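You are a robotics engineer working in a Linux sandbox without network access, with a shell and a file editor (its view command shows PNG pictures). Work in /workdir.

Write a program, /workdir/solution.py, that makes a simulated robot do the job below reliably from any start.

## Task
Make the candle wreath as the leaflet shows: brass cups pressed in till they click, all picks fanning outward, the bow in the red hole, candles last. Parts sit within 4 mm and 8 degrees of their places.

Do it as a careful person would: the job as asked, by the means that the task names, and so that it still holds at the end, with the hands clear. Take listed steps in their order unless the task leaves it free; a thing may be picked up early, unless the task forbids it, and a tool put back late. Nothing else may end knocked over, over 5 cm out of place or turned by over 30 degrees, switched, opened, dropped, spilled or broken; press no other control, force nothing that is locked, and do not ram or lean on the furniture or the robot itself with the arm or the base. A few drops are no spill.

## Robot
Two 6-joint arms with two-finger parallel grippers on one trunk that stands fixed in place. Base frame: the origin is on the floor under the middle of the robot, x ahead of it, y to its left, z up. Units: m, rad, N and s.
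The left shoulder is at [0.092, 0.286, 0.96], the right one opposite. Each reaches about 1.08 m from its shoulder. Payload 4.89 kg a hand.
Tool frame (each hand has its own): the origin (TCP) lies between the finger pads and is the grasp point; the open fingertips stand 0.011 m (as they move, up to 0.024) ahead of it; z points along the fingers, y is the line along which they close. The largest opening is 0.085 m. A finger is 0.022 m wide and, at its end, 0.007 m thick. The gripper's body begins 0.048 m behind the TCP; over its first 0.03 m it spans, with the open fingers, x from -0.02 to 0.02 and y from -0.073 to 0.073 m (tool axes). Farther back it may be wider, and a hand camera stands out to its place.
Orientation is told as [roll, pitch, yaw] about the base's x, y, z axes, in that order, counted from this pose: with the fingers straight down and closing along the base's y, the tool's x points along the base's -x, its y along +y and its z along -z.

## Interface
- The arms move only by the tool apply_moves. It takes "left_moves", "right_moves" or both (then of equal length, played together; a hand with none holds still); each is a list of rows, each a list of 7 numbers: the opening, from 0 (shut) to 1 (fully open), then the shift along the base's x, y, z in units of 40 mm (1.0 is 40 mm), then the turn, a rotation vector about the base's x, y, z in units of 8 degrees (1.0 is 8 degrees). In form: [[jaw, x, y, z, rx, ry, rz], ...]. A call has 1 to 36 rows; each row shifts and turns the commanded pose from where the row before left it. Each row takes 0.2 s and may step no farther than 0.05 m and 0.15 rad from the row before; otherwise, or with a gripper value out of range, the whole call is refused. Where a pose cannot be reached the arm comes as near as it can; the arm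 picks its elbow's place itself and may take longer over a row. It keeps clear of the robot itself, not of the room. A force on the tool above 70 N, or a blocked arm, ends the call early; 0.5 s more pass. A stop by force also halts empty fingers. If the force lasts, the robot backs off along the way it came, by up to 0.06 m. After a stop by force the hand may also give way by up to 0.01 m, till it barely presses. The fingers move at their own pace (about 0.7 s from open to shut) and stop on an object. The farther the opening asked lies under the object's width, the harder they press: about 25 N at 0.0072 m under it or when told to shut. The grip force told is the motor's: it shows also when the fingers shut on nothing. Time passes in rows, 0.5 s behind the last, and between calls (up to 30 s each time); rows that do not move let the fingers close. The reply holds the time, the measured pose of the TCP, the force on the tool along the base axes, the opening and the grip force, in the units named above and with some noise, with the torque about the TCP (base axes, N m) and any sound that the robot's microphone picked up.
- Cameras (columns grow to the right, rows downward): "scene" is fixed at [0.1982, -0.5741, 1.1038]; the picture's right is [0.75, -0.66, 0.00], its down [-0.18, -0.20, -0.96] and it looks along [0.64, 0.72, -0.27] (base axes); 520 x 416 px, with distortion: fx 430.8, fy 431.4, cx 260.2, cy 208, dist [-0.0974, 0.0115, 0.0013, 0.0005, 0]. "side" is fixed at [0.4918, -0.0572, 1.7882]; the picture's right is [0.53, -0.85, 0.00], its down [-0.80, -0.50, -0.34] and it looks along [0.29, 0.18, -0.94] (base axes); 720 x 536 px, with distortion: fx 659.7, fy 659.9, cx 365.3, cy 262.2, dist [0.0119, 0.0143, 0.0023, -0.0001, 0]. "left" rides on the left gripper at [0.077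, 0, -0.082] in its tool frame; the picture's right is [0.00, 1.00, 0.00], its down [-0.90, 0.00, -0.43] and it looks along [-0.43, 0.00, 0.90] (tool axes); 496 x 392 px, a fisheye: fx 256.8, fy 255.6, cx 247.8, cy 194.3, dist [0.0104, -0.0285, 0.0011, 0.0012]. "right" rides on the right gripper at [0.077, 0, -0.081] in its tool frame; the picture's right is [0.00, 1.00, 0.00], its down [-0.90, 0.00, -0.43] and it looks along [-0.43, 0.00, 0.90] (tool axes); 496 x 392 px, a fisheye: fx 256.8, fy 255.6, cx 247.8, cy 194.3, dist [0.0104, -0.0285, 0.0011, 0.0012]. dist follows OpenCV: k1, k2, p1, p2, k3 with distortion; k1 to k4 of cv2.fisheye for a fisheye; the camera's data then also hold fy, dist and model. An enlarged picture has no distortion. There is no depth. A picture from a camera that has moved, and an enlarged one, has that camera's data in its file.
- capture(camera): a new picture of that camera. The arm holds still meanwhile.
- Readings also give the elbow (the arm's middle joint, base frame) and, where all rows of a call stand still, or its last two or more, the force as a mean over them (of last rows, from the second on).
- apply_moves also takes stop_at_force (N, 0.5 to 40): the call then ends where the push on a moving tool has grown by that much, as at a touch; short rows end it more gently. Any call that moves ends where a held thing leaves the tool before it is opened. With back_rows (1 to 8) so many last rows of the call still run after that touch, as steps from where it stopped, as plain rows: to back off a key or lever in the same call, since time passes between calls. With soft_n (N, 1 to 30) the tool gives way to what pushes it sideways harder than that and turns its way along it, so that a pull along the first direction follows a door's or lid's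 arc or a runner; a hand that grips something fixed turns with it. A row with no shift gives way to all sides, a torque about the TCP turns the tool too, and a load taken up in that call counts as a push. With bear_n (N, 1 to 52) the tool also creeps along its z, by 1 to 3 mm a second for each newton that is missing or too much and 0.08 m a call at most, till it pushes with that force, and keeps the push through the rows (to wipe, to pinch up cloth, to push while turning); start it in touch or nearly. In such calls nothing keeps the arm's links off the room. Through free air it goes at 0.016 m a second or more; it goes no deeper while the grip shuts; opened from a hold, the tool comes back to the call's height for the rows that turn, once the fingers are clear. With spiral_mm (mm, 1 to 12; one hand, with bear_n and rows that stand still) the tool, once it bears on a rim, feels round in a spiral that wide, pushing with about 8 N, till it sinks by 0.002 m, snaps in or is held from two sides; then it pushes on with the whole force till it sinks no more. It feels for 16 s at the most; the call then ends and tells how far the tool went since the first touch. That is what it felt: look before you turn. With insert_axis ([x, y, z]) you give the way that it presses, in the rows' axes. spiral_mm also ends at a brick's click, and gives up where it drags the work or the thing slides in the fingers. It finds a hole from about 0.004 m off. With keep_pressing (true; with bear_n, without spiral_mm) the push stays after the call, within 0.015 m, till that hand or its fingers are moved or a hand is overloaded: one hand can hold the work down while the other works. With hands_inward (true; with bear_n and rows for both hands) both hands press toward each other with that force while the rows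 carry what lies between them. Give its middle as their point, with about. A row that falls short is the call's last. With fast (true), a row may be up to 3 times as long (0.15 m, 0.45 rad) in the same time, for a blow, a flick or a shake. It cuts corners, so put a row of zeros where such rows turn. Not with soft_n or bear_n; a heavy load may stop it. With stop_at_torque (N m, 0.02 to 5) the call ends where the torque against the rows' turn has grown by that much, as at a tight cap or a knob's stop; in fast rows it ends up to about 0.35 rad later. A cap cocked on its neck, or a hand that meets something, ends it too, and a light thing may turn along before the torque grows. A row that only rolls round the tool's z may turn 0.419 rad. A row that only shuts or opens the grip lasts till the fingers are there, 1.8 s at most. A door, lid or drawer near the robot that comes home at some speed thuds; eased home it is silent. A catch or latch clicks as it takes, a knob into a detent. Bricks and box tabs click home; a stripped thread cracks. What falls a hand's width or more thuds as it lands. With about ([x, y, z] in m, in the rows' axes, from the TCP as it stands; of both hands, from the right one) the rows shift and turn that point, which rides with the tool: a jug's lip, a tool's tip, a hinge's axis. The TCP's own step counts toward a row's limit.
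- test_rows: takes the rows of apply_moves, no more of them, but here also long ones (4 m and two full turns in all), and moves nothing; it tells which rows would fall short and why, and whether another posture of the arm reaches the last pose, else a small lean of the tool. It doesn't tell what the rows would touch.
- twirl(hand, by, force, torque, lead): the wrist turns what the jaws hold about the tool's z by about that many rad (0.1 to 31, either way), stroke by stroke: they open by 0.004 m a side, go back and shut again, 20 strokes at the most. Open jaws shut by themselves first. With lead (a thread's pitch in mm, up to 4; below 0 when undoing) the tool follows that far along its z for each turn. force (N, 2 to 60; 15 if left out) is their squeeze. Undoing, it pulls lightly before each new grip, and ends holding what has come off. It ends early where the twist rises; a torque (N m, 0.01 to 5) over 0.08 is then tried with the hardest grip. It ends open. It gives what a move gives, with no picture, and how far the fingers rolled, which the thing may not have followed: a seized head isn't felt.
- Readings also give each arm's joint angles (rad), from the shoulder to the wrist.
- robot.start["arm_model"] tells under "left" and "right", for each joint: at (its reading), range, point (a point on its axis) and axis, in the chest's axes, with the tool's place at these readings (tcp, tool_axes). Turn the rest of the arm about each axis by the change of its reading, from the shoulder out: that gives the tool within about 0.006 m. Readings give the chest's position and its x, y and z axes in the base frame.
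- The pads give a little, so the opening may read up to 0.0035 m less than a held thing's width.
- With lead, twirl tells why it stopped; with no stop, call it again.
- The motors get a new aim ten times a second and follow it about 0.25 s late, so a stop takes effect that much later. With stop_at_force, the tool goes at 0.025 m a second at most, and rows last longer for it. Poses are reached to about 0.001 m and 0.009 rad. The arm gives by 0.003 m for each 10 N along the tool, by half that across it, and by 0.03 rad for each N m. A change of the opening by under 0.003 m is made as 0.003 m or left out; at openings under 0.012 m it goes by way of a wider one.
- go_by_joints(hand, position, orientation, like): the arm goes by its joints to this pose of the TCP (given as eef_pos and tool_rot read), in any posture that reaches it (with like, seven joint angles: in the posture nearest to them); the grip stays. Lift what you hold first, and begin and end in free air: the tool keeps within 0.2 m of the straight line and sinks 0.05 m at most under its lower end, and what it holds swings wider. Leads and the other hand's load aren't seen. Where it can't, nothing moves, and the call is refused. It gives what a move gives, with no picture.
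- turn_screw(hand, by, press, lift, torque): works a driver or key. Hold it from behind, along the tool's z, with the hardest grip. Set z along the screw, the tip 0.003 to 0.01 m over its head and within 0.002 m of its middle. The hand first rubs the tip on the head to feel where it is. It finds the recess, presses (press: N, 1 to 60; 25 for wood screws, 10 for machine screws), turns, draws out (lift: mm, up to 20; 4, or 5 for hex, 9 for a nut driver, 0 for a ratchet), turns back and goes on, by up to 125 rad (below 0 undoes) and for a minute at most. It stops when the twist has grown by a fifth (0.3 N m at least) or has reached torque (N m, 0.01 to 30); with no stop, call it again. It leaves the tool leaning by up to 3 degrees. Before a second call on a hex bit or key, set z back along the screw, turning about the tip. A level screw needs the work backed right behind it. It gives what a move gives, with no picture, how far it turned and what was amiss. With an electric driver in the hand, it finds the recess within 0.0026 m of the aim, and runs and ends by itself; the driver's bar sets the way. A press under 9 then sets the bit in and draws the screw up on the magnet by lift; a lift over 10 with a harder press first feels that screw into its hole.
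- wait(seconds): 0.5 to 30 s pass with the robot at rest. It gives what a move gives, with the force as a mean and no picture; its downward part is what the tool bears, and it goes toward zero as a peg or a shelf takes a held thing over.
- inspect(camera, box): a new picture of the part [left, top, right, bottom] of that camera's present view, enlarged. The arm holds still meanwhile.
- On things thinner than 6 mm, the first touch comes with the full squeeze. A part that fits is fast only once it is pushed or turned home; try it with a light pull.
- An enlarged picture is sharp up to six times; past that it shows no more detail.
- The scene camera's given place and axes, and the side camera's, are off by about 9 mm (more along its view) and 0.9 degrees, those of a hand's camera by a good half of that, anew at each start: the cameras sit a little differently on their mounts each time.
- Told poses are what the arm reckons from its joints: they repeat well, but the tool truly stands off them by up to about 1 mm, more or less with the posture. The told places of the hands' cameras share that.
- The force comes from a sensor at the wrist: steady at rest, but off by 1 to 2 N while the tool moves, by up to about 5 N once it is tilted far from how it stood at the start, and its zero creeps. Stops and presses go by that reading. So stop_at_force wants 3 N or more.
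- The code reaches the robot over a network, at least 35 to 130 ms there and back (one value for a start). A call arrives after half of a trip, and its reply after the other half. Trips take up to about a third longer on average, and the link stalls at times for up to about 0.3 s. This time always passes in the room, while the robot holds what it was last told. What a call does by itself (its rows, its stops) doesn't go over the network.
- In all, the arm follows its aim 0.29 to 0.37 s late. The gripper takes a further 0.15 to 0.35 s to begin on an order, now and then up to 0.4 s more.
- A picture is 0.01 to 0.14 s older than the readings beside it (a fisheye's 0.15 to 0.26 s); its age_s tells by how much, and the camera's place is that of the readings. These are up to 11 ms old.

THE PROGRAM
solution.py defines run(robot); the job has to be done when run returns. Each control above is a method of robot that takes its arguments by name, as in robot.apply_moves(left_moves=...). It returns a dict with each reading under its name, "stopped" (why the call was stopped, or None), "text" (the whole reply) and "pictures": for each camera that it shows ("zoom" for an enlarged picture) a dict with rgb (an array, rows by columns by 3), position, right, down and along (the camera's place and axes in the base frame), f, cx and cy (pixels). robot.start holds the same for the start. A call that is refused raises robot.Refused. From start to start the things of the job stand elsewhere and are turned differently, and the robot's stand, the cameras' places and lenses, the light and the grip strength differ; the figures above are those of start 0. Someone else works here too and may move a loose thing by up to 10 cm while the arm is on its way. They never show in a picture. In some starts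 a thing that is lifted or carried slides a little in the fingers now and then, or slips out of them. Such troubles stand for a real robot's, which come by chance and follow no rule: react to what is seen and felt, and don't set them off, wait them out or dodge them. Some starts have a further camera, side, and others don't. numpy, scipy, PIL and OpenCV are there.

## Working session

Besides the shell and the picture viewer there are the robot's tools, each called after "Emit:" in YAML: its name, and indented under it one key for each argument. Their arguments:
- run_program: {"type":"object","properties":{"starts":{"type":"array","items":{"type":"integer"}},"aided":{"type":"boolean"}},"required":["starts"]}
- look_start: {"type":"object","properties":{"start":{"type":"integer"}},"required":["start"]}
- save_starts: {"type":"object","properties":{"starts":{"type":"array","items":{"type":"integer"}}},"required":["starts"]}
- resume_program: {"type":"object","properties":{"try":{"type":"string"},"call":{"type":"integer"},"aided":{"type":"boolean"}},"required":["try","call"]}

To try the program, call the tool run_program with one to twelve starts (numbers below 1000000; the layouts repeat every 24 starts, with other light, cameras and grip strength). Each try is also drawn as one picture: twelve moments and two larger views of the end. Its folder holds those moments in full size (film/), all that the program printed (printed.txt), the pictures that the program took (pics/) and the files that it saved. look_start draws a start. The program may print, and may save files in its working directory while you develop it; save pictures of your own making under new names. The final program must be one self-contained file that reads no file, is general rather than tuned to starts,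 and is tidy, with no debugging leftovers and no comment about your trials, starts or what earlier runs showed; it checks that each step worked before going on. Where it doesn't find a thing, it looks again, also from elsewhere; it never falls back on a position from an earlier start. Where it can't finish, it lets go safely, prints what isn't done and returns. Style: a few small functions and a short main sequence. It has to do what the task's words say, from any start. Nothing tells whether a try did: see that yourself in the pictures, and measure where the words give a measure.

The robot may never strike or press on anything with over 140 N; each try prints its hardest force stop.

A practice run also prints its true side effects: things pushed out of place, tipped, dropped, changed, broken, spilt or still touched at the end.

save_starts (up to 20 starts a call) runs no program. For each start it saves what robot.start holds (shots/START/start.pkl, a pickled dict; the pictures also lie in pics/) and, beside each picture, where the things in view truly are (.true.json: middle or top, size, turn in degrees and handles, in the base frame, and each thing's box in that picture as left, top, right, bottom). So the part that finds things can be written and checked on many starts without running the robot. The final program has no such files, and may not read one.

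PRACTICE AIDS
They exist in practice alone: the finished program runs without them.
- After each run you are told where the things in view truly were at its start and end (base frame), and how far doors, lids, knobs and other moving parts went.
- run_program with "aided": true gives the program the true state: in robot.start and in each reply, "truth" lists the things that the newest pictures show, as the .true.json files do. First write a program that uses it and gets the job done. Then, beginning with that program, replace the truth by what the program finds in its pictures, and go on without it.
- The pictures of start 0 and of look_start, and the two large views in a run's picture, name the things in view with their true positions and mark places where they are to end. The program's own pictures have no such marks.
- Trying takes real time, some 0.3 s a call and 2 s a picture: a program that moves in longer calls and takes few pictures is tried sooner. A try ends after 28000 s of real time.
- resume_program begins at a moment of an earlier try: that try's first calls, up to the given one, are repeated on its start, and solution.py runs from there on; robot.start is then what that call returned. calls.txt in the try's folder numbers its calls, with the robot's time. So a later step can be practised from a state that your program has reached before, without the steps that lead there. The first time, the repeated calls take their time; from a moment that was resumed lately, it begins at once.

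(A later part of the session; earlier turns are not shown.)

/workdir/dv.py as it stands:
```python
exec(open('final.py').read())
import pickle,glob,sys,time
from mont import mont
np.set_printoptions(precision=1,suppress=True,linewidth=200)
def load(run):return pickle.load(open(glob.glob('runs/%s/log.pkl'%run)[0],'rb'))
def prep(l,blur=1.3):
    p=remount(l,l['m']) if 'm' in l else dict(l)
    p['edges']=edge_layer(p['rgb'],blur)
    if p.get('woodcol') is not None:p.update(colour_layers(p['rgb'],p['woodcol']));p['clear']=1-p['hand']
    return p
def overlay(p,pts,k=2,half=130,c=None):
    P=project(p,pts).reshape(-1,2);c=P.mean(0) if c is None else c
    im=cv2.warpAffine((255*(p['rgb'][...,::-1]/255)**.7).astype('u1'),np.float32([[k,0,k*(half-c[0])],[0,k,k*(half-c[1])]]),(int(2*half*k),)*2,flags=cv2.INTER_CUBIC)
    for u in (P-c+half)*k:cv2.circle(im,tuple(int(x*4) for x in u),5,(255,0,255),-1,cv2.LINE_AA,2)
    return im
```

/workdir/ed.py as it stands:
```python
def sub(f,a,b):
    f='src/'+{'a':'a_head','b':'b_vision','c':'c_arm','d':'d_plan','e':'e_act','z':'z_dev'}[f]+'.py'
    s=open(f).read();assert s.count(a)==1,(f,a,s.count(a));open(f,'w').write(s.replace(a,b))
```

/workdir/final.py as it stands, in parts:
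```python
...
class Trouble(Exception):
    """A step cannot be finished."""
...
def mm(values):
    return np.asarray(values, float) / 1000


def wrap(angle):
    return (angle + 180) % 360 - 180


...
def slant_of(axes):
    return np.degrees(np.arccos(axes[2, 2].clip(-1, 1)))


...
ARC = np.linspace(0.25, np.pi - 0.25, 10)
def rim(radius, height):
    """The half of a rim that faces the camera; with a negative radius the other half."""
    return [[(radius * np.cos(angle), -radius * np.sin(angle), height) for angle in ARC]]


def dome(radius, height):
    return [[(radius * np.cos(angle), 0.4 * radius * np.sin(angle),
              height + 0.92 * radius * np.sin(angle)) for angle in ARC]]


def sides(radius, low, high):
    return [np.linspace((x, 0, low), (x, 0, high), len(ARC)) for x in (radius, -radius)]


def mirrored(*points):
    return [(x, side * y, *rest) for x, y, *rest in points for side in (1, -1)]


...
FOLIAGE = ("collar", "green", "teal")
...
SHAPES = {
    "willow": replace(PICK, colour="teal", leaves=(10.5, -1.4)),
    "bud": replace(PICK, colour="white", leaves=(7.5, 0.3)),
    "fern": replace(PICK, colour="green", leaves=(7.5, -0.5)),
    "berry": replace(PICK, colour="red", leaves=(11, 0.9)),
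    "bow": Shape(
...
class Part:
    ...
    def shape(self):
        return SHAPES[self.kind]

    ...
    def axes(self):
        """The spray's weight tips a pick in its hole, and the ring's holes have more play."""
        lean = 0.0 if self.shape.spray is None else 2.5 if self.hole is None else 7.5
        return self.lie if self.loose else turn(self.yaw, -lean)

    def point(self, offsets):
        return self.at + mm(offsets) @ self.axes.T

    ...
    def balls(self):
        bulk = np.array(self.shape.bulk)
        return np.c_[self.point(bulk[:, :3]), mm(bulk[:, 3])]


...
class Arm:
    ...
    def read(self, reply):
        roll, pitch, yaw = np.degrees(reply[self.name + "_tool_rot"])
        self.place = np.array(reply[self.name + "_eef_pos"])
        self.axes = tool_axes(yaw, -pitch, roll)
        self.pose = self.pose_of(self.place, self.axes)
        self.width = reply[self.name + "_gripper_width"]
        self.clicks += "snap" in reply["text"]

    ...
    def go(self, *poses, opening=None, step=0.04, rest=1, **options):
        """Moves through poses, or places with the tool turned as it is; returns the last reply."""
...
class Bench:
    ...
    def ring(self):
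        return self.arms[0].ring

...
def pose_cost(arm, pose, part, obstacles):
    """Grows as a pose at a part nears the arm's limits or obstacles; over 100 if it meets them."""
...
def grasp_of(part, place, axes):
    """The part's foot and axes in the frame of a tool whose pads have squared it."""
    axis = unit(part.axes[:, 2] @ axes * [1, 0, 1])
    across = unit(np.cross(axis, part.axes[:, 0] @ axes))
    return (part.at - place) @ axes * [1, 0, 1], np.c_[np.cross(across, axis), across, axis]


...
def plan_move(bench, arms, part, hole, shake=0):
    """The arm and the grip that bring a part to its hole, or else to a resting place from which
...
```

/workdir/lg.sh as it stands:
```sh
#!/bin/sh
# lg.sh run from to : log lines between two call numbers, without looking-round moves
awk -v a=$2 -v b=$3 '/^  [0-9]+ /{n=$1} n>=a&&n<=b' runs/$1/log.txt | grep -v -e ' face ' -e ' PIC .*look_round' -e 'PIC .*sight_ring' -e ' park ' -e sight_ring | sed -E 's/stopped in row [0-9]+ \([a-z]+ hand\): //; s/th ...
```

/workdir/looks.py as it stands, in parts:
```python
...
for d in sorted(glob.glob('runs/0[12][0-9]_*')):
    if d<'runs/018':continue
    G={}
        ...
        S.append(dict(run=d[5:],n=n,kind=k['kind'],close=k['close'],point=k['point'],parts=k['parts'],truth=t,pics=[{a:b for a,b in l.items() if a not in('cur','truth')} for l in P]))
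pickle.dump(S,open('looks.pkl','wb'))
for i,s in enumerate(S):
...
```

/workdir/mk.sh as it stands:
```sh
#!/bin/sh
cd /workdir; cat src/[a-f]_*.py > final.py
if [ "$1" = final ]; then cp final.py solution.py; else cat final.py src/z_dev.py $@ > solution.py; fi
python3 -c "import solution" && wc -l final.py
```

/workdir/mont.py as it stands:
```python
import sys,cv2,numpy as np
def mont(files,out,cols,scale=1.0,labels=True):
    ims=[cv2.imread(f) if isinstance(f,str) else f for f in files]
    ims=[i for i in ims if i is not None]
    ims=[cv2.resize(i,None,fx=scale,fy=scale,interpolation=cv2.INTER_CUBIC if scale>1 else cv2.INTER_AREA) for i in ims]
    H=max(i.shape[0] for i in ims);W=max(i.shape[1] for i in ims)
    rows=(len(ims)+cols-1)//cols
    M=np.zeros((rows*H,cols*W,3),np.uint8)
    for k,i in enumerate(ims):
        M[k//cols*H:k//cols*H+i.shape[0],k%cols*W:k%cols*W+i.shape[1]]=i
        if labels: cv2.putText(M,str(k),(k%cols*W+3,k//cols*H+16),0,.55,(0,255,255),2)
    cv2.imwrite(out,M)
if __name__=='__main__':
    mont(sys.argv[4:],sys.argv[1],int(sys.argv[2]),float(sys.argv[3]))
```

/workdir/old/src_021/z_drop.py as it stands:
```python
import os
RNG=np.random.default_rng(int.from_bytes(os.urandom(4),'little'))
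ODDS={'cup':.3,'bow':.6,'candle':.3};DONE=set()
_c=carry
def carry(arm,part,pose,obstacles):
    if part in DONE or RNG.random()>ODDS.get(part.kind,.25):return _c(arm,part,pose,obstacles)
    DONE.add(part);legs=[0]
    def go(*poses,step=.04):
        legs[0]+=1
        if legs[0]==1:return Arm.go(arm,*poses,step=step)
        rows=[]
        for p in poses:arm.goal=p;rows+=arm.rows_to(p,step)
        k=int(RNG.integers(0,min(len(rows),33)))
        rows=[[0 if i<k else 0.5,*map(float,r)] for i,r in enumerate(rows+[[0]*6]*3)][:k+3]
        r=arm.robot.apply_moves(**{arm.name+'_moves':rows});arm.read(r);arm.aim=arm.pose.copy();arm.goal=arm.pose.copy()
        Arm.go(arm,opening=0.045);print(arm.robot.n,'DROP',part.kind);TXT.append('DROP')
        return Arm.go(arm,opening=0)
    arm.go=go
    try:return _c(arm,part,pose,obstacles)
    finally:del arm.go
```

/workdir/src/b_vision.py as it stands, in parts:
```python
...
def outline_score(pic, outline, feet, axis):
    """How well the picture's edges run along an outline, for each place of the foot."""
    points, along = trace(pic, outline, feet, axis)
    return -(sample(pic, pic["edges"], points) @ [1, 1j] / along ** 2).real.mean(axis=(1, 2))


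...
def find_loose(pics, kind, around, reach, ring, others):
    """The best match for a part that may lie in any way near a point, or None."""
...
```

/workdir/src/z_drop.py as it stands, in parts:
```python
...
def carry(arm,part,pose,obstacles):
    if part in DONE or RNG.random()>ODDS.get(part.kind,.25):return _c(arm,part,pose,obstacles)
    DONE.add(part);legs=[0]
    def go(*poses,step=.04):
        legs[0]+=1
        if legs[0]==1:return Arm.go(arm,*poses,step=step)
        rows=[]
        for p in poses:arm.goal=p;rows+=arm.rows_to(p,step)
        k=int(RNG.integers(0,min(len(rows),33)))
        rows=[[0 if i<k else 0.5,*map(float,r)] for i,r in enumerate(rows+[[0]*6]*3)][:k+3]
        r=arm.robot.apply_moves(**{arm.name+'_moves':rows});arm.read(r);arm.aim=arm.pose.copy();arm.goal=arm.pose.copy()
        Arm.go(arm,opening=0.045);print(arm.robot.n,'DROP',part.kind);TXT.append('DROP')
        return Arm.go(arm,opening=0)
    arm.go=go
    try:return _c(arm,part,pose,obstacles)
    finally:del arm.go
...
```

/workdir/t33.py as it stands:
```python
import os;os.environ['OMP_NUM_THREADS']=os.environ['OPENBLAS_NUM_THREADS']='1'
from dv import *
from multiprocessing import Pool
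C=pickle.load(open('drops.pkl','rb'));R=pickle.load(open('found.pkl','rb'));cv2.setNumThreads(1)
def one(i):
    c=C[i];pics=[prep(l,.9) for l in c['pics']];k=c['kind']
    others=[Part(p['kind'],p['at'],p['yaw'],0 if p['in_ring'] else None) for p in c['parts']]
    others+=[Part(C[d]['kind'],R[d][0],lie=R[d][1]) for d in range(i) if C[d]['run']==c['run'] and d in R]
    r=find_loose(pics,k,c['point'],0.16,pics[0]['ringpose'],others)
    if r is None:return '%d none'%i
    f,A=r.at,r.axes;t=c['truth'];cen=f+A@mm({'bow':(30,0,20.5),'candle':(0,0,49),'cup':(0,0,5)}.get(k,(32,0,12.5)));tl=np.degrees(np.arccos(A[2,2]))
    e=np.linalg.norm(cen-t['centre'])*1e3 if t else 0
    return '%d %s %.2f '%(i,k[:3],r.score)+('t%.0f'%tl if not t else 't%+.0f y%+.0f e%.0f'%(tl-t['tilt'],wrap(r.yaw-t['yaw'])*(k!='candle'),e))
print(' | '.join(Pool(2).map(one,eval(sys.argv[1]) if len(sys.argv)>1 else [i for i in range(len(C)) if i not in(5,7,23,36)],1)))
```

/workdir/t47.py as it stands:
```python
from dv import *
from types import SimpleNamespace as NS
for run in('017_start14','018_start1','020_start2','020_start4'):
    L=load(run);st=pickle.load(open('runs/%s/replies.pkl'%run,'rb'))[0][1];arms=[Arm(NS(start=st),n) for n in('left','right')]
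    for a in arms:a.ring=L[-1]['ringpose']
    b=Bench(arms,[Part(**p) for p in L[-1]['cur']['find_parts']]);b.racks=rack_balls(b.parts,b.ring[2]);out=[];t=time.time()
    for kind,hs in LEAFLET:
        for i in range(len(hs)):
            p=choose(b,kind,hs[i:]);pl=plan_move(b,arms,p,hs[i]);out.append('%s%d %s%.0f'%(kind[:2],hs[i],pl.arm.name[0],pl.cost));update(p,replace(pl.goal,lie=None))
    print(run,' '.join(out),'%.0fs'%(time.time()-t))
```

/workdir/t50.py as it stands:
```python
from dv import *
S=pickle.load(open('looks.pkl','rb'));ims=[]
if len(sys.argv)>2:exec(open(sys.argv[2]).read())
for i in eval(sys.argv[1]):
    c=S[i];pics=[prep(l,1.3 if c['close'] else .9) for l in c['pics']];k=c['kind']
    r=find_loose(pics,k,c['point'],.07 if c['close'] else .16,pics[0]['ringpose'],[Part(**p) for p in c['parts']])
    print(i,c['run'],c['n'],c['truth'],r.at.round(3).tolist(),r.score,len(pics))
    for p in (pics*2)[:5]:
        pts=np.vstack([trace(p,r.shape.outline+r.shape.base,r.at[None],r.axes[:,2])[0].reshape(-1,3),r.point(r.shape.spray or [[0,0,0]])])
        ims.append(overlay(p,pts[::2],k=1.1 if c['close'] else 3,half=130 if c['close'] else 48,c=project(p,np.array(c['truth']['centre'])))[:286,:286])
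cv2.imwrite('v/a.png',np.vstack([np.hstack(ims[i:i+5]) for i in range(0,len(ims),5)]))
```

```bash
cd /workdir && sed -i "s#if d<'runs/018':continue#if d<'runs/023':continue#; s#looks.pkl#looks2.pkl#" looks.py && python3 looks.py; echo; ./lg.sh 021_start1 73 100 170 | grep -v PIC | head -12
```

```text
0 3_start5 120 willow w 4 d72 t159 | 1 3_start5 128 willow w 6 d156 t159 | 2 3_start5 140 willow w 6 d230 t159 | 3 3_start5 152 willow w 6 d310 t159 | 4 3_start5 165 willow C 3 d9 t159 | 5 3_start5 182 willow w 3 d31 t159 | 6 3_start5 244 willow w 3 d17 t159 | 7 3_start5 347 willow C 4 d9 t159 | 8 3_start5 657 willow C 3 d21 t159 | 9 3_start5 674 willow w 3 d39 t159 | 10 3_start5 850 berry w 6 d67 t2 | 11 3_start5 862 berry C 6 d5 t2 | 12 3_start5 962 bow w 6 d448 t90 | 13 3_start5 974 bow w 6 d543 t90 | 14 3_start5 987 bow w 6 d543 t90 | 15 3_start5 999 bow w 6 d543 t90 | 16 3_start5 1012 bow C 6 d436 t90 | 17 3_start5 1035 bow w 6 d468 t90 | 18 3_start5 1108 bow w 6 d468 t90 | 19 3_start5 1158 bow C 6 d455 t90 | 20 3_start5 1181 bow w 6 d470 t90 | 21 3_start5 1706 candle w 6 d30 t124 | 22 3_start5 1719 candle C 6 d4 t124 | 23 3_start5 1746 candle w 6 d33 t124 | 24 3_start5 1785 candle w 6 d32 t126 | 25 3_start5 1797 candle C 6 d3 t126 | 26 3_start5 1902 candle w 6 d32 t124 | 27 3_start6 62 cup w 4 None | 28 3_start6 70 cup C 4 None | 29 3_start6 124 cup w 4 None | 30 3_start6 194 cup C 6 None | 31 3_start6 216 cup w 6 None | 32 3_start6 290 cup C 3 None | 33 3_start6 306 cup w 4 None | 34 3_start6 315 cup w 6 None | 35 3_start6 327 cup C 6 None | 36 3_start6 356 cup w 6 None | 37 3_start6 405 cup w 6 None | 38 3_start6 417 cup C 6 None | 39 3_start6 483 cup w 6 None | 40 3_start6 496 cup C 6 None | 41 3_start6 609 bud w 6 d23 t38 | 42 3_start6 622 bud C 6 d5 t38 | 43 3_start6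 755 fern w 6 d69 t28 | 44 3_start6 768 fern C 6 d7 t28 | 45 3_start6 899 bow w 6 d23 t64 | 46 3_start6 912 bow C 6 d6 t64 | 47 3_start6 940 bow w 6 d24 t64 | 48 3_start6 981 bow w 6 d24 t65 | 49 3_start6 994 bow C 6 d6 t65 | 50 3_start6 1022 bow w 6 d26 t90 | 51 3_start6 1035 bow C 6 d6 t90 | 52 3_start6 1145 bow w 6 d28 t90 | 53 3_start6 1158 bow C 6 d6 t90 | 54 3_start7 90 cup w 6 None | 55 3_start7 102 cup C 6 None | 56 3_start7 284 bud w 6 d22 t38 | 57 3_start7 297 bud C 5 d5 t38 | 58 3_start7 398 fern w 6 d61 t15 | 59 3_start7 410 fern C 6 d8 t15 | 60 3_start7 475 fern w 6 d56 t20 | 61 3_start7 488 fern C 6 d7 t20 | 62 3_start7 571 berry w 6 d64 t156 | 63 3_start7 583 berry C 6 d5 t156 | 64 3_start7 614 berry w 6 d7 t16 | 65 3_start7 626 berry C 6 d7 t16 | 66 3_start7 745 bow w 6 d18 t90 | 67 3_start7 758 bow C 6 d6 t90 | 68 3_start7 827 bow w 6 d23 t90 | 69 3_start7 840 bow C 6 d6 t90 | 
  73 l 151 take [0.9231, 0.298, 0.7908] [ -0.2 -10.1  30.2] F[0.1, 0.2, -0.5] w0.0407 <8N  
  74 l 153 take [0.9232, 0.2979, 0.791] [  0.2 -10.   30.1] F[-0.2, 0.3, 0.2] w0.0266   
take -> [[0.003, 0.0, 0.031] [[-0.852, -0.494, -0.173], [-0.502, 0.865, 0.0], [0.15, 0.087, -0.985]]] (0.0s)
  75 l 154 carry [0.9227, 0.2983, 0.8552] [ 0.2 -9.9 29.6] F[-0.6, 0.3, -0.9] w0.0000  the held thing left the tool; the commanded pose is now the measured o 
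  76 l 156 let_go [0.9227, 0.2983, 0.8554] [  0.2 -10.   29.6] F[-0.4, 0.2, -0.6] w0.0414   
  77 l 158 let_go [0.9166, 0.2946, 0.9116] [  0.2 -10.   29.6] F[-0.3, 0.4, -0.7] w0.0414   
  78 l 159 look_at [0.9166, 0.2946, 0.9115] [  0.2 -10.   30.1] F[-0.4, 0.2, -0.8] w0.0414   
measure -> cup([0.9246, 0.2986, 0.76] y0.0 t0 hNone s0.90) (0.0s)
TRANSFER [cup([0.9246, 0.2986, 0.76] y0.0 t0 hNone s0.90) plan(left c0.6 [0.923, 0.298, 0.791, 30.0, 10.0, 0.0] -> cup([0.7638, 0.1617, 0.766] y0 t0 h13 s0.00))]
  80 l 161 take [0.9171, 0.294, 0.9114] [  0.2 -10.   30.1] F[-0.4, 0.0, -0.9] w0.0414   
  81 l 167 take [0.923, 0.2972, 0.7907] [ -0.2 -10.1  30.1] F[-0.5, 0.8, 0.0] w0.0414 <8N  
  82 l 169 take [0.923, 0.2972, 0.7908] [ -0.2 -10.1  30.1] F[-0.3, 1.0, 0.2] w0.0259   
```

```bash
cd /workdir && python3 - <<'E'
import pickle
A=pickle.load(open('looks.pkl','rb'));B=pickle.load(open('looks2.pkl','rb'))
keep=[0,4,7,21,22,25,28,55,46,51,67,62,63]
n=len(A);A+=[B[i] for i in keep];pickle.dump(A,open('looks.pkl','wb'));print({n+j:(B[i]['kind'],B[i]['close']) for j,i in enumerate(keep)})
E
sed -i "s/c=project(p,np.array(c\['truth'\]\['centre'\]))/c=project(p,np.array(c['truth']['centre']) if c['truth'] else r.at)/" t50.py; python3 t50.py "[53,55,61]" | cut -c1-250
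```

```text
{51: ('willow', False), 52: ('willow', True), 53: ('willow', True), 54: ('candle', False), 55: ('candle', True), 56: ('candle', True), 57: ('cup', True), 58: ('cup', True), 59: ('bow', True), 60: ('bow', True), 61: ('bow', True), 62: ('berry', False), 63: ('berry', True)}
53 023_start5 347 {'name': 'willow pick', 'centre': [0.956, 0.117, 0.748], 'size': [0.08, 0.042, 0.051], 'yaw': 143.0, 'tilt': 159, 'foot_top_z': [0.71, 0.786]} [0.956, 0.126, 0.773] 0.14655244048912547 4
55 023_start5 1719 {'name': 'dinner candle', 'centre': [0.753, 0.017, 0.776], 'size': [0.021, 0.021, 0.098], 'yaw': 31.0, 'tilt': 124, 'foot_top_z': [0.738, 0.814]} [0.769, 0.05, 0.752] 0.32665235674879706 6
61 023_start7 758 {'name': 'bow pick', 'centre': [0.864, -0.248, 0.769], 'size': [0.078, 0.066, 0.065], 'yaw': -101.0, 'tilt': 90, 'foot_top_z': [0.719, 0.82]} [0.887, -0.229, 0.751] 0.34023175642685166 6
```

View /workdir/v/a.png

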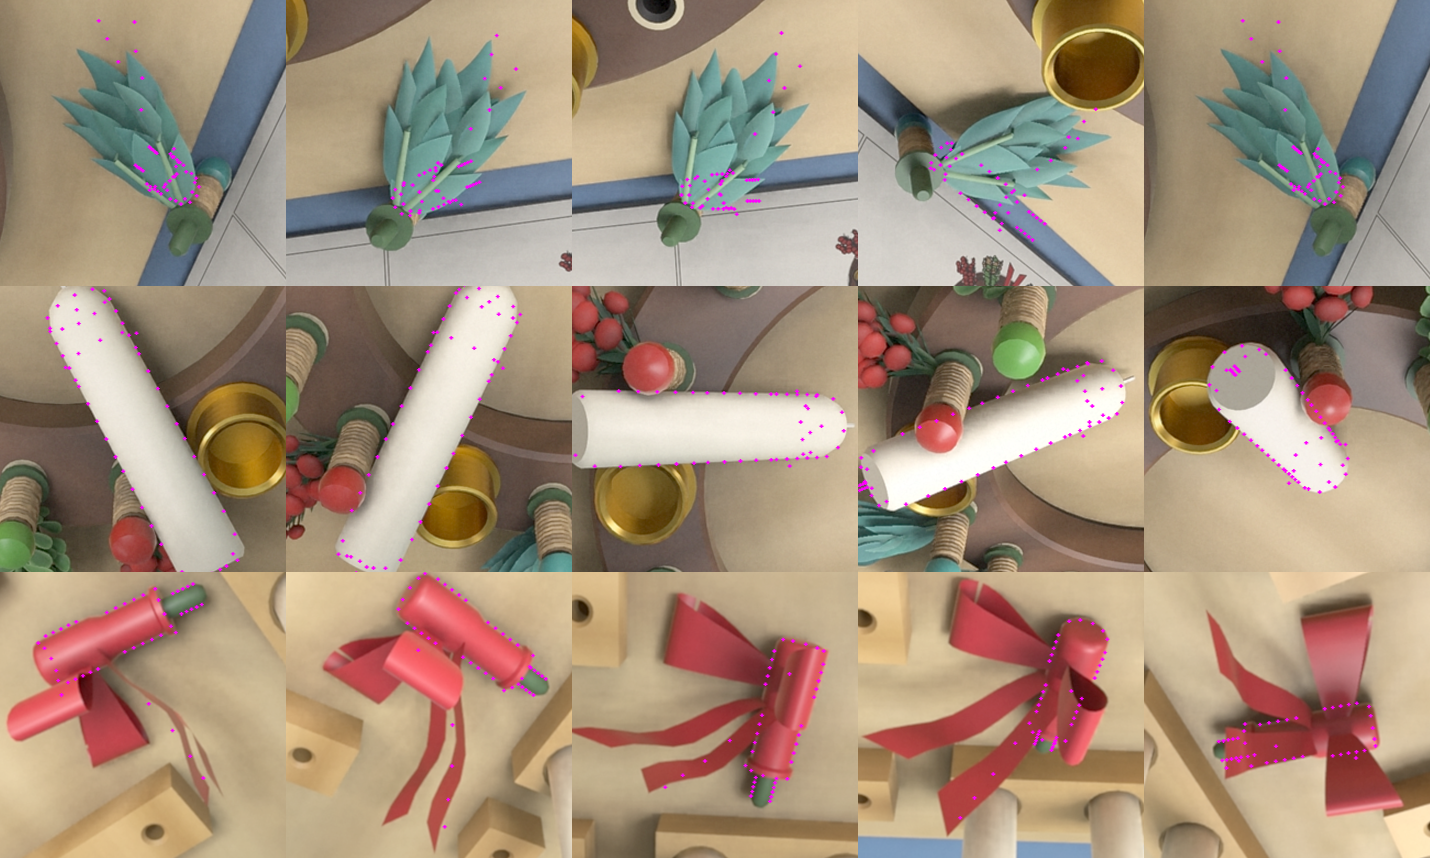

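```bash
cd /workdir && cat > t51.py <<'E'
from dv import *
S=pickle.load(open('looks.pkl','rb'));C=pickle.load(open('drops.pkl','rb'));R=pickle.load(open('found.pkl','rb'))
cases=[(S[i],1.3 if S[i]['close'] else .9) for i in(54,55,56)]+[(C[i],.9) for i in(8,37,38)]
ims=[]
for c,bl in cases:
    pics=[prep(l,bl) for l in c['pics']];t=c['truth']
    r=find_loose(pics,'candle',np.array(t['centre']),.07,pics[0]['ringpose'],[] )
    ax=r.axes[:,2];mid=r.at+.046*ax
    if abs(slant_of(r.axes)-t['tilt'])>25:ax=-ax
    print('t',t['tilt'],'est %.0f'%slant_of(r.axes),bl)
    for name,o in dict(flat=rim(10.5,0)+rim(-10.5,0),dome=dome(10.5,82),dome2=dome(10,81),wick=sides(.7,94,98),top=rim(-8.6,91.5),low=sides(10.5,1,10)).items():
        out=[]
        for s in(1,-1):
            feet=mid-s*ax*mm(np.arange(40,53,1.))[:,None]
            sc=np.mean([outline_score(p,o,feet,s*ax) for p in pics],0);out.append('%.2f@%d'%(sc.max(),40+sc.argmax()))
        print('  ',name,*out,end=';')
    print()
E
python3 t51.py
```

```text
t 124 est 56 0.9
   flat 0.40@45 0.14@47;   dome -0.23@40 0.54@43;   dome2 -0.24@40 0.50@40;   wick 0.36@47 -0.01@43;   top -0.04@52 0.72@46;   low 0.94@42 0.85@41;
t 124 est 56 1.3
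   flat 0.35@45 0.13@44;   dome 0.00@40 0.39@44;   dome2 -0.05@40 0.33@43;   wick 0.27@40 0.03@40;   top -0.06@49 0.67@46;   low 0.77@41 0.93@40;
t 126 est 53 1.3
   flat 0.36@44 0.16@46;   dome -0.04@40 0.36@42;   dome2 -0.09@40 0.33@40;   wick 0.16@40 0.05@40;   top -0.07@47 0.72@46;   low 0.85@41 0.94@40;
t 105 est 67 0.9
   flat -0.15@45 0.08@40;   dome 0.16@40 0.07@44;   dome2 0.13@40 0.06@42;   wick 0.05@52 0.58@45;   top -0.20@47 -0.04@47;   low 0.49@40 0.47@40;
t 90 est 86 0.9
   flat -0.06@40 -0.19@52;   dome 0.16@50 0.28@46;   dome2 0.17@48 0.30@45;   wick 0.47@46 -0.05@40;   top -0.12@52 -0.17@42;   low 0.37@40 0.89@40;
t 66 est 62 0.9
   flat 0.02@52 0.11@43;   dome 0.53@46 -0.24@52;   dome2 0.53@44 -0.23@49;   wick 0.27@45 0.41@50;   top 0.45@47 -0.19@42;   low 0.91@40 0.66@40;
```

```bash
cd /workdir && cat > t51.py <<'E'
from dv import *
S=pickle.load(open('looks.pkl','rb'));C=pickle.load(open('drops.pkl','rb'));R=pickle.load(open('found.pkl','rb'))
cases=[(S[i],1.3 if S[i]['close'] else .9) for i in(54,55,56)]+[(C[i],.9) for i in(8,37,38,17,22,24)]
def dm(k):return [[(10.5*np.cos(a),k*10.5*np.sin(a),82+np.sqrt(1-k*k)*10.5*np.sin(a)) for a in ARC]]
sh=SHAPES['candle'];O,B=sh.outline,sh.base
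V=dict(old=O+B,a=sides(10.5,2,40)+sides(10.5,42,80)+rim(10.5,0)+rim(-10.5,0)+dm(.5)+dm(-.5)+sides(.7,94,98),
  b=sides(10.5,2,80)+rim(10.5,0)+rim(-10.5,0)+dm(.5)+dm(-.5)+sides(.7,94,98),
  c=sides(10.5,2,80)+rim(10.5,0)+rim(-10.5,0)+dm(.5)+dm(-.5)+sides(.7,94,98)*2)
for c,bl in cases:
    pics=[prep(l,bl) for l in c['pics']];t=c['truth'];print('t',t['tilt'],bl,end=': ')
    for n,o in V.items():
        sh.outline,sh.base=o,[]
        r=find_loose(pics,'candle',np.array(t['centre']),.07,pics[0]['ringpose'],[] )
        print(n,'t%.0f s%.2f e%.0f'%(slant_of(r.axes),r.score,1e3*np.linalg.norm(r.point([0,0,49])-t['centre'])),end=' | ',flush=True)
    print()
E
python3 t51.py
```

```text
t 124 0.9: old t56 s0.34 e7 | a t124 s0.31 e2 | b t124 s0.24 e1 | c t120 s0.24 e18 | 
t 124 1.3: old t56 s0.34 e6 | a t123 s0.34 e7 | b t123 s0.28 e7 | c t123 s0.27 e7 | 
t 126 1.3: old t53 s0.34 e6 | a t125 s0.33 e7 | b t125 s0.26 e6 | c t125 s0.26 e8 | 
t 105 0.9: old t67 s0.26 e8 | a t105 s0.26 e2 | b t105 s0.20 e4 | c t78 s0.24 e20 | 
t 90 0.9: old t86 s0.31 e10 | a t79 s0.33 e6 | b t79 s0.28 e7 | c t77 s0.28 e5 | 
t 66 0.9: old t62 s0.33 e5 | a t63 s0.31 e6 | b t61 s0.22 e6 | c t64 s0.27 e6 | 
t 0 0.9: old t0 s0.27 e5 | a t0 s0.25 e5 | b t0 s0.21 e5 | c t102 s0.23 e68 | 
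t 0 0.9: old t1 s0.28 e51 | a t1 s0.29 e51 | b t1 s0.25 e51 | c t1 s0.26 e51 | 
t 0 0.9: old t0 s0.31 e3 | a t0 s0.32 e3 | b t1 s0.27 e3 | c t0 s0.28 e3 | 
```

```bash
cd /workdir && python3 - <<'E'
from ed import sub
sub('a','''def dome(radius, height):
    return [[(radius * np.cos(angle), 0.4 * radius * np.sin(angle),
              height + 0.92 * radius * np.sin(angle)) for angle in ARC]]
''','''def dome(radius, height):
    """A half ball's edge as seen from above and from below."""
    return [[(radius * np.cos(angle), away * radius * np.sin(angle),
              height + 0.87 * radius * np.sin(angle)) for angle in ARC] for away in (0.5, -0.5)]
''')
sub('a',"    base: list = None       # further edges that show when it has fallen\n","    fallen: list = None     # its edges when out of its hole, if not the outline and the peg\n")
sub('a',"    base=sides(3.5, -11, -3),\n    spray=mirrored((22","    spray=mirrored((22")
sub('a',"end_colours=FOLIAGE, base=sides(3.5, -11, -3),","end_colours=FOLIAGE,")
sub('a','''end_colours=("brass",),
        base=sides(3.5, -11, -3) + rim(16.2, 0)),''','''end_colours=("brass",)),''')
sub('a','''        base=rim(10.5, 0) + rim(-10.5, 0) + sides(10.5, 2, 22) + dome(10.5, 82)
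        + sides(0.7, 94, 98)),''','''        fallen=rim(10.5, 0) + rim(-10.5, 0) + sides(10.5, 2, 40) + sides(10.5, 42, 80)
        + dome(10.5, 82) + sides(0.7, 94, 98)),''')
sub('a','grips=(5,), pivot=14','grips=(5, -2), pivot=14')
sub('a','grips=(50,), pivot=62','grips=(50, 65, 35, 20, 5), pivot=62')
sub('b','''        edges = sum(weight * outline_score(pic, shape.outline + shape.base, places - turns @ middle,
                                           turns[..., 2]) for pic, weight in zip(pics, sight))
''','''        edges = sum(weight * outline_score(pic, outline, places - turns @ middle, turns[..., 2])
                    for pic, weight in zip(pics, sight))
''')
sub('b','''(0, 0, 1)] if shape.spray else balls[:, :3]
''','''(0, 0, 1)] if shape.spray else balls[:, :3]
    outline = shape.fallen or shape.outline + sides(3.5, -11, -3)
''')
sub('c','''        """A move through free air."""
        stopped = self.go(*poses, **options)["stopped"]
        if stopped:
            raise Trouble(f"the {self.name} arm was stopped: {stopped}")
''','''        """A move through free air. If the way is out of reach, the hand turns nearer the trunk."""
        reply = self.go(*poses, **options)
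        if "out of reach" in reply["text"] and not reply["stopped"]:
            near = [0.6, self.place[1], max(self.place[2], poses[-1][2])]
            reply = self.go(near, [*near, *poses[-1][3:]], poses[-1])
        if reply["stopped"]:
            raise Trouble(f"the {self.name} arm was stopped: {reply['stopped']}")
''')
E
./mk.sh; sed -i 's/r.shape.outline+r.shape.base/r.shape.fallen or r.shape.outline/' t50.py; python3 t49.py "[2,3,13,14,27,28,57,58,54,55]"; python3 t33.py "[0,1,9,10,25,26,8,37,38]"; grep -n "out of reach" runs/021*/log.txt | cut -c1-140 | head
```

```text
1199 final.py
2w cup 0.44 t40 | 3C cup 0.48 t43 | 13w cup 0.31 t41 | 14C cup 0.35 t41 | 27w cup 0.36 t5 | 28C cup 0.41 t6 | 57C cup 0.31 t102 | 58C cup 0.29 t170 | 54w can 0.31 | 55C can 0.34 max 4.3s
0 cup 0.44 t41 | 1 cup 0.42 t7 | 9 cup 0.41 t45 | 10 cup 0.35 t13 | 25 cup 0.44 t47 | 26 cup 0.38 t8 | 8 can 0.27 t+0 y+0 e2 | 37 can 0.33 t-9 y+0 e7 | 38 can 0.31 t-3 y-0 e6
```

```bash
cd /workdir && python3 - <<'E'
from ed import sub
sub('d','''def plan_move(bench, arms, part, hole, shake=0):
    """The arm and the grip that bring a part to its hole, or else to a resting place from which
    it can be gripped better. Shake brings other grips forward after one has failed."""
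    obstacles, rng = bench.obstacles(part), np.random.default_rng(shake)
''','''def plan_move(bench, arms, part, hole, attempt=0):
    """The arm and the grip that bring a part to its hole, or else to a resting place from which
    it can be gripped better. Each later attempt favours another way of coming at the part."""
    obstacles, shunned = bench.obstacles(part), Rotation.random(None, attempt).as_matrix()
''')
sub('d','''                cost = pose_cost(arm, pose, part, obstacles) + odd + shake * rng.random()
                takes.append((cost, pose, grasp_of(part, place, axes)))
''','''                cost = odd + 2 * (attempt // 2) * (1 + np.sum(axes * shunned))
                takes.append((cost + pose_cost(arm, pose, part, obstacles), pose,
                              grasp_of(part, place, axes)))
''')
sub('e','plan_move(bench, bench.arms, part, hole, attempt // 2)','plan_move(bench, bench.arms, part, hole, attempt)')
sub('e','plan_move(bench, [arm], part, hole, attempt // 2)','plan_move(bench, [arm], part, hole, attempt)')
E
python3 -c "
import scipy;print(scipy.__version__)
from scipy.spatial.transform import Rotation as R
print(R.random(None,3).as_quat(),R.random(None,3).as_quat())"
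sed -i "s/^ODDS=.*/ODDS={'cup':.7,'bow':.7,'candle':.6};DONE=set()/; s/ODDS.get(part.kind,.25)/ODDS.get(part.kind,.1)/" src/z_drop.py; ./mk.sh src/z_drop.py; python3 t47.py | tail -3
```

```text
1.16.1
[ 0.68232242  0.16651891  0.03681166 -0.71088148] [ 0.68232242  0.16651891  0.03681166 -0.71088148]
1200 final.py
018_start1 cu8 l1 cu3 l1 cu13 l1 wi4 r1 wi9 l2 wi14 l2 bu5 r1 bu10 l1 bu15 l4 fe6 r1 fe11 l1 fe1 r2 be7 l2 be12 l1 be2 r3 bo0 r4 ca8 r2 ca3 r0 ca13 r2 18s
020_start2 cu8 l2 cu3 l2 cu13 l1 wi4 r1 wi9 l2 wi14 l2 bu5 r1 bu10 r3 bu15 l2 fe6 r1 fe11 l1 fe1 r1 be7 l4 be12 l1 be2 r2 bo0 r3 ca8 r0 ca3 r0 ca13 r1 20s
020_start4 cu8 l1 cu3 l1 cu13 l1 wi4 r1 wi9 l2 wi14 l2 bu5 r1 bu10 l1 bu15 l4 fe6 r2 fe11 l1 fe1 l2 be7 l2 be12 l1 be2 l3 bo0 r5 ca8 l2 ca3 r1 ca13 r3 18s
```

Emit:
run_program:
  starts: [8,9,10]
  aided: true

```text
start 8: the program ran to its end; ended at 3254 s after 1519 calls; force stops 0; side effects: none; picture: runs/024_start8/film.png
truly, at the start (base frame, m): dinner candle middle [0.925, -0.099, 0.79], turned -90.0 degrees; dinner candle middle [0.925, -0.15, 0.79], turned -90.0 degrees; dinner candle middle [0.925, -0.201, 0.79], turned -90.0 degrees; willow pick middle [0.835, 0.426, 0.769], turned 90.0 degrees; willow pick middle [0.833, -0.275, 0.769], turned -90.0 degrees; willow pick middle [0.671, 0.425, 0.769], turned 90.0 degrees; bud pick middle [0.67, -0.276, 0.769], turned -90.0 degrees; bud pick middle [0.67, -0.155, 0.769], turned -90.0 degrees; bud pick middle [0.752, 0.305, 0.769], turned 90.0 degrees; fern pick middle [0.752, -0.156, 0.769], turned -90.0 degrees; fern pick middle [0.752, -0.275, 0.769], turned -90.0 degrees; fern pick middle [0.67, 0.306, 0.769], turned 90.0 degrees; berry pick middle [0.833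, -0.156, 0.769], turned -90.0 degrees; berry pick middle [0.753, 0.426, 0.769], turned 90.0 degrees; berry pick middle [0.835, 0.306, 0.769], turned 90.0 degrees; bow pick middle [0.925, -0.286, 0.777], turned -90.0 degrees
truly, at the end (base frame, m): dinner candle middle [0.895, 0.074, 0.818], turned -50.0 degrees; dinner candle middle [0.763, 0.163, 0.818], turned -73.0 degrees; dinner candle middle [0.763, -0.013, 0.818], turned -116.0 degrees; willow pick middle [0.709, 0.166, 0.773], turned 135.0 degrees; willow pick middle [0.798, -0.054, 0.773], turned -93.0 degrees; willow pick middle [0.962, 0.095, 0.748], turned 118.0 degrees; bud pick middle [0.85, -0.044, 0.773], turned -66.0 degrees; bud pick middle [0.681, 0.126, 0.773], turned 155.0 degrees; bud pick middle [0.892, 0.166, 0.773], turned 45.0 degrees; fern pick middle [0.892, -0.016, 0.773], turned -45.0 degrees; fern pick middle [0.682, 0.024, 0.773], turned -155.0 degrees; fern pick middle [0.851, 0.193, 0.774], turned 65.0 degrees; berry pick middle [0.708, -0.016, 0.772], turned -135.0 degrees; berry pick middle [0.918, 0.023, 0.773], turned -26.0 degrees; berry pick middle [0.801, 0.204, 0.773], turned 88.0 degrees; bow pick middle [0.672, 0.076, 0.781], turned 180.0 degrees
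63 DROP cup
102 again cup t43 s0.49 c2 -> 3
151 DROP willow
747 GAVE UP 9 the willow cannot be fitted
771 DROP bud
896 again bud t96 s0.30 c44 -> None
965 again bud t18 s0.35 c1 -> 5
1074 DROP berry
1112 again berry t38 s0.36 c5 -> 12
  1206 r 2532 carry [0.8083, -0.0669, 0.946] [ -0.4 -10.   30.2] F[-1.4, -0.2, 1.6] w0.0424   heard: thud
1207 DROP candle
1242 again candle t68 s0.29 c31 -> None
1282 again candle t89 s0.35 c39 -> None
1322 again candle t91 s0.28 c41 -> None
1366 again candle t89 s0.28 c14 -> 3
557 SHIFT candle [  0.   0. -10.] 0
  1421 r 3034 carry [0.7981, 0.092, 0.9094] [ -0.1 -14.9  29.9] F[-1.4, 0.4, 1.0] w0.0424   heard: thud
1422 DROP candle
1459 again candle t0 s0.35 c0 -> 13
591 SHIFT candle [ 0.  0. -4.] 0
1473 again bud t8 s0.78 c1 -> 5
The wreath is finished.

start 9: the program ran to its end; ended at 1870 s after 840 calls; force stops 0; side effects: none; picture: runs/024_start9/film.png
truly, at the start (base frame, m): dinner candle middle [0.925, -0.199, 0.79], turned -90.0 degrees; dinner candle middle [0.925, -0.25, 0.79], turned -90.0 degrees; dinner candle middle [0.925, -0.301, 0.79], turned -90.0 degrees; willow pick middle [0.835, 0.326, 0.769], turned 90.0 degrees; willow pick middle [0.833, -0.375, 0.769], turned -90.0 degrees; willow pick middle [0.671, 0.325, 0.769], turned 90.0 degrees; bud pick middle [0.67, -0.376, 0.769], turned -90.0 degrees; bud pick middle [0.67, -0.255, 0.769], turned -90.0 degrees; bud pick middle [0.752, 0.205, 0.769], turned 90.0 degrees; fern pick middle [0.752, -0.256, 0.769], turned -90.0 degrees; fern pick middle [0.752, -0.375, 0.769], turned -90.0 degrees; fern pick middle [0.67, 0.206, 0.769], turned 90.0 degrees; berry pick middle [0.833, -0.256, 0.769], turned -90.0 degrees; berry pick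 middle [0.753, 0.326, 0.769], turned 90.0 degrees; berry pick middle [0.835, 0.206, 0.769], turned 90.0 degrees; bow pick middle [0.925, -0.386, 0.777], turned -90.0 degrees
truly, at the end (base frame, m): dinner candle middle [0.895, -0.026, 0.818], turned -168.0 degrees; dinner candle middle [0.762, -0.113, 0.818], turned -69.0 degrees; dinner candle middle [0.763, 0.062, 0.818], turned 113.0 degrees; willow pick middle [0.708, 0.066, 0.773], turned 135.0 degrees; willow pick middle [0.797, -0.154, 0.773], turned -94.0 degrees; willow pick middle [0.92, 0.022, 0.773], turned 19.0 degrees; bud pick middle [0.892, 0.066, 0.773], turned 45.0 degrees; bud pick middle [0.85, -0.144, 0.773], turned -67.0 degrees; bud pick middle [0.68, 0.024, 0.773], turned 159.0 degrees; fern pick middle [0.892, -0.116, 0.773], turned -45.0 degrees; fern pick middle [0.68, -0.073, 0.773], turned -160.0 degrees; fern pick middle [0.851, 0.093, 0.774], turned 65.0 degrees; berry pick middle [0.708, -0.116, 0.772], turned -135.0 degrees; berry pick middle [0.918, -0.077, 0.773], turned -27.0 degrees; berry pick middle [0.8, 0.104, 0.773], turned 90.0 degrees; bow pick middle [0.672, -0.025, 0.781], turned 180.0 degrees
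63 DROP cup
102 again cup t44 s0.44 c3 -> 3
179 DROP bud
219 again bud t36 s0.31 c1 -> 5
232 again bud t7 s0.75 c1 -> 5
287 DROP fern
361 again fern t132 s0.29 c48 -> None
408 again fern t15 s0.35 c4 -> 6
427 again bud t8 s0.78 c1 -> 5
436 again willow t7 s0.84 c1 -> 4
  552 r 1157 carry [0.9041, -0.0951, 0.947] [ -0.4 -20.1  -3. ] F[0.2, -1.5, 0.3] w0.0424   heard: thud
553 DROP candle
584 again candle t116 s0.23 c152 -> None
626 again candle t93 s0.42 c9 -> 8
199 SHIFT candle [ 0.  0. -6.] 0
651 again bud t8 s0.67 c1 -> 5
690 DROP candle
218 SHIFT candle [  0.   0. -17.] 0
221 SHIFT candle [  0.   0. -16.] 0
222 SHIFT candle [  0.   0. -20.] 0
  725 r 1599 carry [0.7629, 0.0614, 0.908] [  0.3 -10.1  14.8] F[0.1, -1.2, 0.1] w0.0424   heard: thud
726 DROP candle
765 again candle t53 s0.30 c4 -> 13
242 SHIFT candle [ 0.  0. -4.] 0
795 again bud t8 s0.67 c1 -> 5
810 again berry t8 s0.78 c5 -> 7
822 again fern t8 s0.65 c1 -> 11
The wreath is finished.

start 10: the program ran to its end; ended at 1948 s after 868 calls; force stops 0; side effects: none; picture: runs/024_start10/film.png
truly, at the start (base frame, m): dinner candle middle [0.925, -0.149, 0.79], turned -90.0 degrees; dinner candle middle [0.925, -0.2, 0.79], turned -90.0 degrees; dinner candle middle [0.925, -0.251, 0.79], turned -90.0 degrees; willow pick middle [0.835, 0.376, 0.769], turned 90.0 degrees; willow pick middle [0.833, -0.325, 0.769], turned -90.0 degrees; willow pick middle [0.671, 0.375, 0.769], turned 90.0 degrees; bud pick middle [0.67, -0.326, 0.769], turned -90.0 degrees; bud pick middle [0.67, -0.205, 0.769], turned -90.0 degrees; bud pick middle [0.752, 0.255, 0.769], turned 90.0 degrees; fern pick middle [0.752, -0.206, 0.769], turned -90.0 degrees; fern pick middle [0.752, -0.325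, 0.769], turned -90.0 degrees; fern pick middle [0.67, 0.256, 0.769], turned 90.0 degrees; berry pick middle [0.833, -0.206, 0.769], turned -90.0 degrees; berry pick middle [0.753, 0.376, 0.769], turned 90.0 degrees; berry pick middle [0.835, 0.256, 0.769], turned 90.0 degrees; bow pick middle [0.925, -0.336, 0.777], turned -90.0 degrees
truly, at the end (base frame, m): dinner candle middle [0.896, 0.024, 0.818], turned 4.0 degrees; dinner candle middle [0.763, -0.063, 0.818], turned -70.0 degrees; dinner candle middle [0.764, 0.112, 0.818], turned -75.0 degrees; willow pick middle [0.708, 0.116, 0.773], turned 135.0 degrees; willow pick middle [0.796, -0.104, 0.773], turned -96.0 degrees; willow pick middle [0.919, 0.074, 0.773], turned 22.0 degrees; bud pick middle [0.892, 0.116, 0.773], turned 45.0 degrees; bud pick middle [0.849, -0.094, 0.773], turned -68.0 degrees; bud pick middle [0.679, 0.071, 0.773], turned 164.0 degrees; fern pick middle [0.892, -0.066, 0.773], turned -45.0 degrees; fern pick middle [0.679, -0.021, 0.773], turned -165.0 degrees; fern pick middle [0.845, 0.146, 0.773], turned 75.0 degrees; berry pick middle [0.708, -0.066, 0.772], turned -135.0 degrees; berry pick middle [0.918, -0.027, 0.773], turned -27.0 degrees; berry pick middle [0.8, 0.154, 0.773], turned 90.0 degrees; bow pick middle [0.672, 0.025, 0.781], turned -180.0 degrees
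49 DROP cup
78 again cup t43 s0.52 c115 -> 8
112 DROP cup
150 again cup t44 s0.50 c2 -> 13
192 again willow t8 s0.83 c2 -> 9
234 DROP bud
264 again bud t99 s0.33 c43 -> None
308 again bud t17 s0.34 c1 -> 10
424 DROP berry
502 again berry t94 s0.31 c41 -> None
546 again berry t16 s0.38 c2 -> 2
613 DROP candle
710 again candle t82 s0.22 c40 -> None
754 again candle t90 s0.38 c12 -> 8
261 SHIFT candle [ 0.  0. -5.] 0
777 again bud t7 s0.71 c1 -> 5
798 again berry t8 s0.76 c3 -> 7
838 DROP candle
284 SHIFT candle [  0.   0. -18.] 0
287 SHIFT candle [  0.   0. -15.] 0
288 SHIFT candle [  0.   0. -20.] 0
The wreath is finished.
```

```bash
cd /workdir && cat > t52.py <<'E'
from dv import *
L=load(sys.argv[1]);ring=L[-1]['ringpose'];H={}
for l in L:
  for t in l['truth'] or []:
    if 'candle' in t['name']:continue
    c=np.array(t['centre']);r=np.linalg.norm(c[:2]-ring[:2])
    if abs(r-.129)<.01 and c[2]<.785 and 5<t['tilt']<12:
        h=int(round(wrap(np.degrees(np.arctan2(*(c-ring[:3])[1::-1]))-ring[3])/22.5))%16
        e=wrap(t['yaw']-180-22.5*h);s=H.setdefault(h,[])
        if not s or abs(s[-1][2]-e)>=1:s.append((l['n'],l['t'],e))
for h in sorted(H):
    if not sys.argv[2:] or h in eval(sys.argv[2]):print(h,' '.join('%d/%ds:%+.0f'%x for x in H[h]))
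E
python3 t52.py 024_start10 "[1,4,11,15,9]"; echo; python3 t52.py 021_start1 "[0,1,7,11,15,9,5]"; echo; python3 t52.py 024_start8 "[1,4,11,15]"; grep "^measure" runs/024_start10/log.txt | tail -24 | sed -E 's/measure -> //; s/\(\[.*\]//; s/ s[0-9].*//' | tr '\n' ';'
```

```text
1 388/813s:+2 402/845s:+2 430/902s:+0 552/1181s:-0 766/1666s:-2 845/1850s:-4 850/1871s:-4 855/1893s:-6 860/1915s:-6 866/1942s:-8
4 176/357s:-2 226/453s:-3 766/1666s:-4 855/1893s:-5 866/1942s:-6
9 190/385s:+6 199/400s:+4 766/1666s:+2 845/1850s:+2 855/1893s:+0 866/1942s:-0
11 374/786s:-2 557/1189s:-2 830/1807s:-0 850/1871s:+0 855/1893s:+4 860/1915s:+6 866/1942s:+8
15 346/729s:-2 355/750s:-2 721/1554s:-0 805/1760s:+0 845/1850s:+2 850/1871s:+2 855/1893s:+4 860/1915s:+6 866/1942s:+6

0 272/562s:-5
1 216/443s:+2 272/562s:+2
5 147/301s:+2
7 230/475s:-6
9 120/248s:+2 133/272s:+2 252/520s:+0
11 202/414s:-4 272/562s:-2
15 174/355s:-4 252/520s:-4

1 1052/2214s:+4 1293/2745s:+2
4 142/291s:-1 777/1638s:-2 907/1918s:-1 971/2052s:-2 1293/2745s:-3
11 1038/2186s:-4 1052/2214s:-2
15 1010/2126s:-4 1052/2214s:-4 1199/2516s:-2
bow y-90.0 t2 hNone;bow y-178.7 t8 h0;candle y0.0 t0 hNone;candle y-80 t0 h8;willow y-93.1 t8 h4;bud y45.2 t8 h10;fern y-157.4 t8 h1;bud y-74.7 t7 h5;bud y-63.5 t7 h5;willow y25.6 t8 h9;candle y-80 t0 h8;willow y136.7 t8 h14;bud y157.6 t8 h15;fern y66.4 t8 h11;berry y-15.6 t8 h7;berry y-27.5 t7 h7;fern y-44.6 t7 h6;berry y89.7 t7 h12;bow y-179.2 t7 h0;berry y-135.3 t8 h2;candle y0.0 t0 hNone;candle y20 t0 h3;candle y0.0 t0 hNone;candle y0 t0 h13;
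```

```bash
cd /workdir && cat > t53.py <<'E'
from dv import *
import re
A=[]
for d in sorted(sum([glob.glob('runs/%s_*'%r) for r in sys.argv[1:]],[])):
    L=pickle.load(open(d+'/log.pkl','rb'));ring=L[-1]['ringpose'];H={}
    for l in L:
      for t in l['truth'] or []:
        if 'candle' in t['name']:continue
        c=np.array(t['centre']);r=np.linalg.norm(c[:2]-ring[:2])
        if abs(r-.129)<.01 and c[2]<.785 and 5<t['tilt']<12:
            h=int(round(wrap(np.degrees(np.arctan2(*(c-ring[:3])[1::-1]))-ring[3])/22.5))%16
            H.setdefault(h,[]).append(wrap(t['yaw']-180-22.5*h))
    M={}
    for y,h in re.findall(r'^measure -> (?!cup|candle).* y(\S+) t\d+ h(\d+)',open(d+'/log.txt').read(),re.M):M.setdefault(int(h),wrap(float(y)-ring[3]-22.5*int(h)))
    A+=[(h,M[h],H[h][0],H[h][-1]) for h in H if h in M]
A=np.array(A)
for h in sorted(set(A[:,0])):
    a=A[A[:,0]==h];print('%2d n%d first %+.1f sd %.1f [%+.0f %+.0f]  last %+.1f sd %.1f [%+.0f %+.0f]  meas-true %+.1f sd %.1f'%(h,len(a),a[:,2].mean(),a[:,2].std(),a[:,2].min(),a[:,2].max(),a[:,3].mean(),a[:,3].std(),a[:,3].min(),a[:,3].max(),(a[:,1]-a[:,2]).mean(),(a[:,1]-a[:,2]).std()))
E
python3 t53.py 017 018 021
```

```text
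 0 n12 first -1.4 sd 2.7 [-7 +1]  last -1.1 sd 2.4 [-7 +1]  meas-true +1.6 sd 1.0
 1 n12 first +3.0 sd 1.0 [+2 +6]  last +2.2 sd 1.3 [+0 +6]  meas-true +0.2 sd 0.5
 2 n12 first -0.4 sd 0.8 [-2 +1]  last -0.1 sd 0.3 [-1 +0]  meas-true -0.5 sd 0.6
 4 n12 first -0.6 sd 1.0 [-2 +1]  last -0.7 sd 1.0 [-2 +1]  meas-true -0.3 sd 0.3
 5 n12 first +2.4 sd 0.6 [+2 +4]  last +1.7 sd 0.8 [+0 +4]  meas-true +0.3 sd 0.5
 6 n12 first -0.2 sd 0.4 [-1 +0]  last +0.0 sd 0.0 [+0 +0]  meas-true -1.2 sd 0.6
 7 n12 first -2.8 sd 1.7 [-6 +0]  last -2.2 sd 1.8 [-6 +0]  meas-true +0.1 sd 0.6
 9 n12 first +3.7 sd 1.3 [+2 +6]  last +2.2 sd 1.6 [-0 +4]  meas-true -0.1 sd 0.3
10 n12 first +0.1 sd 0.9 [-2 +1]  last +0.0 sd 0.0 [+0 +0]  meas-true -0.1 sd 0.4
11 n12 first -2.8 sd 0.8 [-4 -2]  last -2.5 sd 1.2 [-4 -0]  meas-true -0.1 sd 0.5
12 n12 first +0.2 sd 1.6 [-4 +2]  last +0.1 sd 1.8 [-5 +2]  meas-true +0.1 sd 0.3
14 n12 first +0.1 sd 0.3 [+0 +1]  last +0.0 sd 0.0 [+0 +0]  meas-true +0.8 sd 0.5
15 n12 first -1.5 sd 3.4 [-4 +10]  last -1.3 sd 1.0 [-4 +0]  meas-true -0.4 sd 0.5
```

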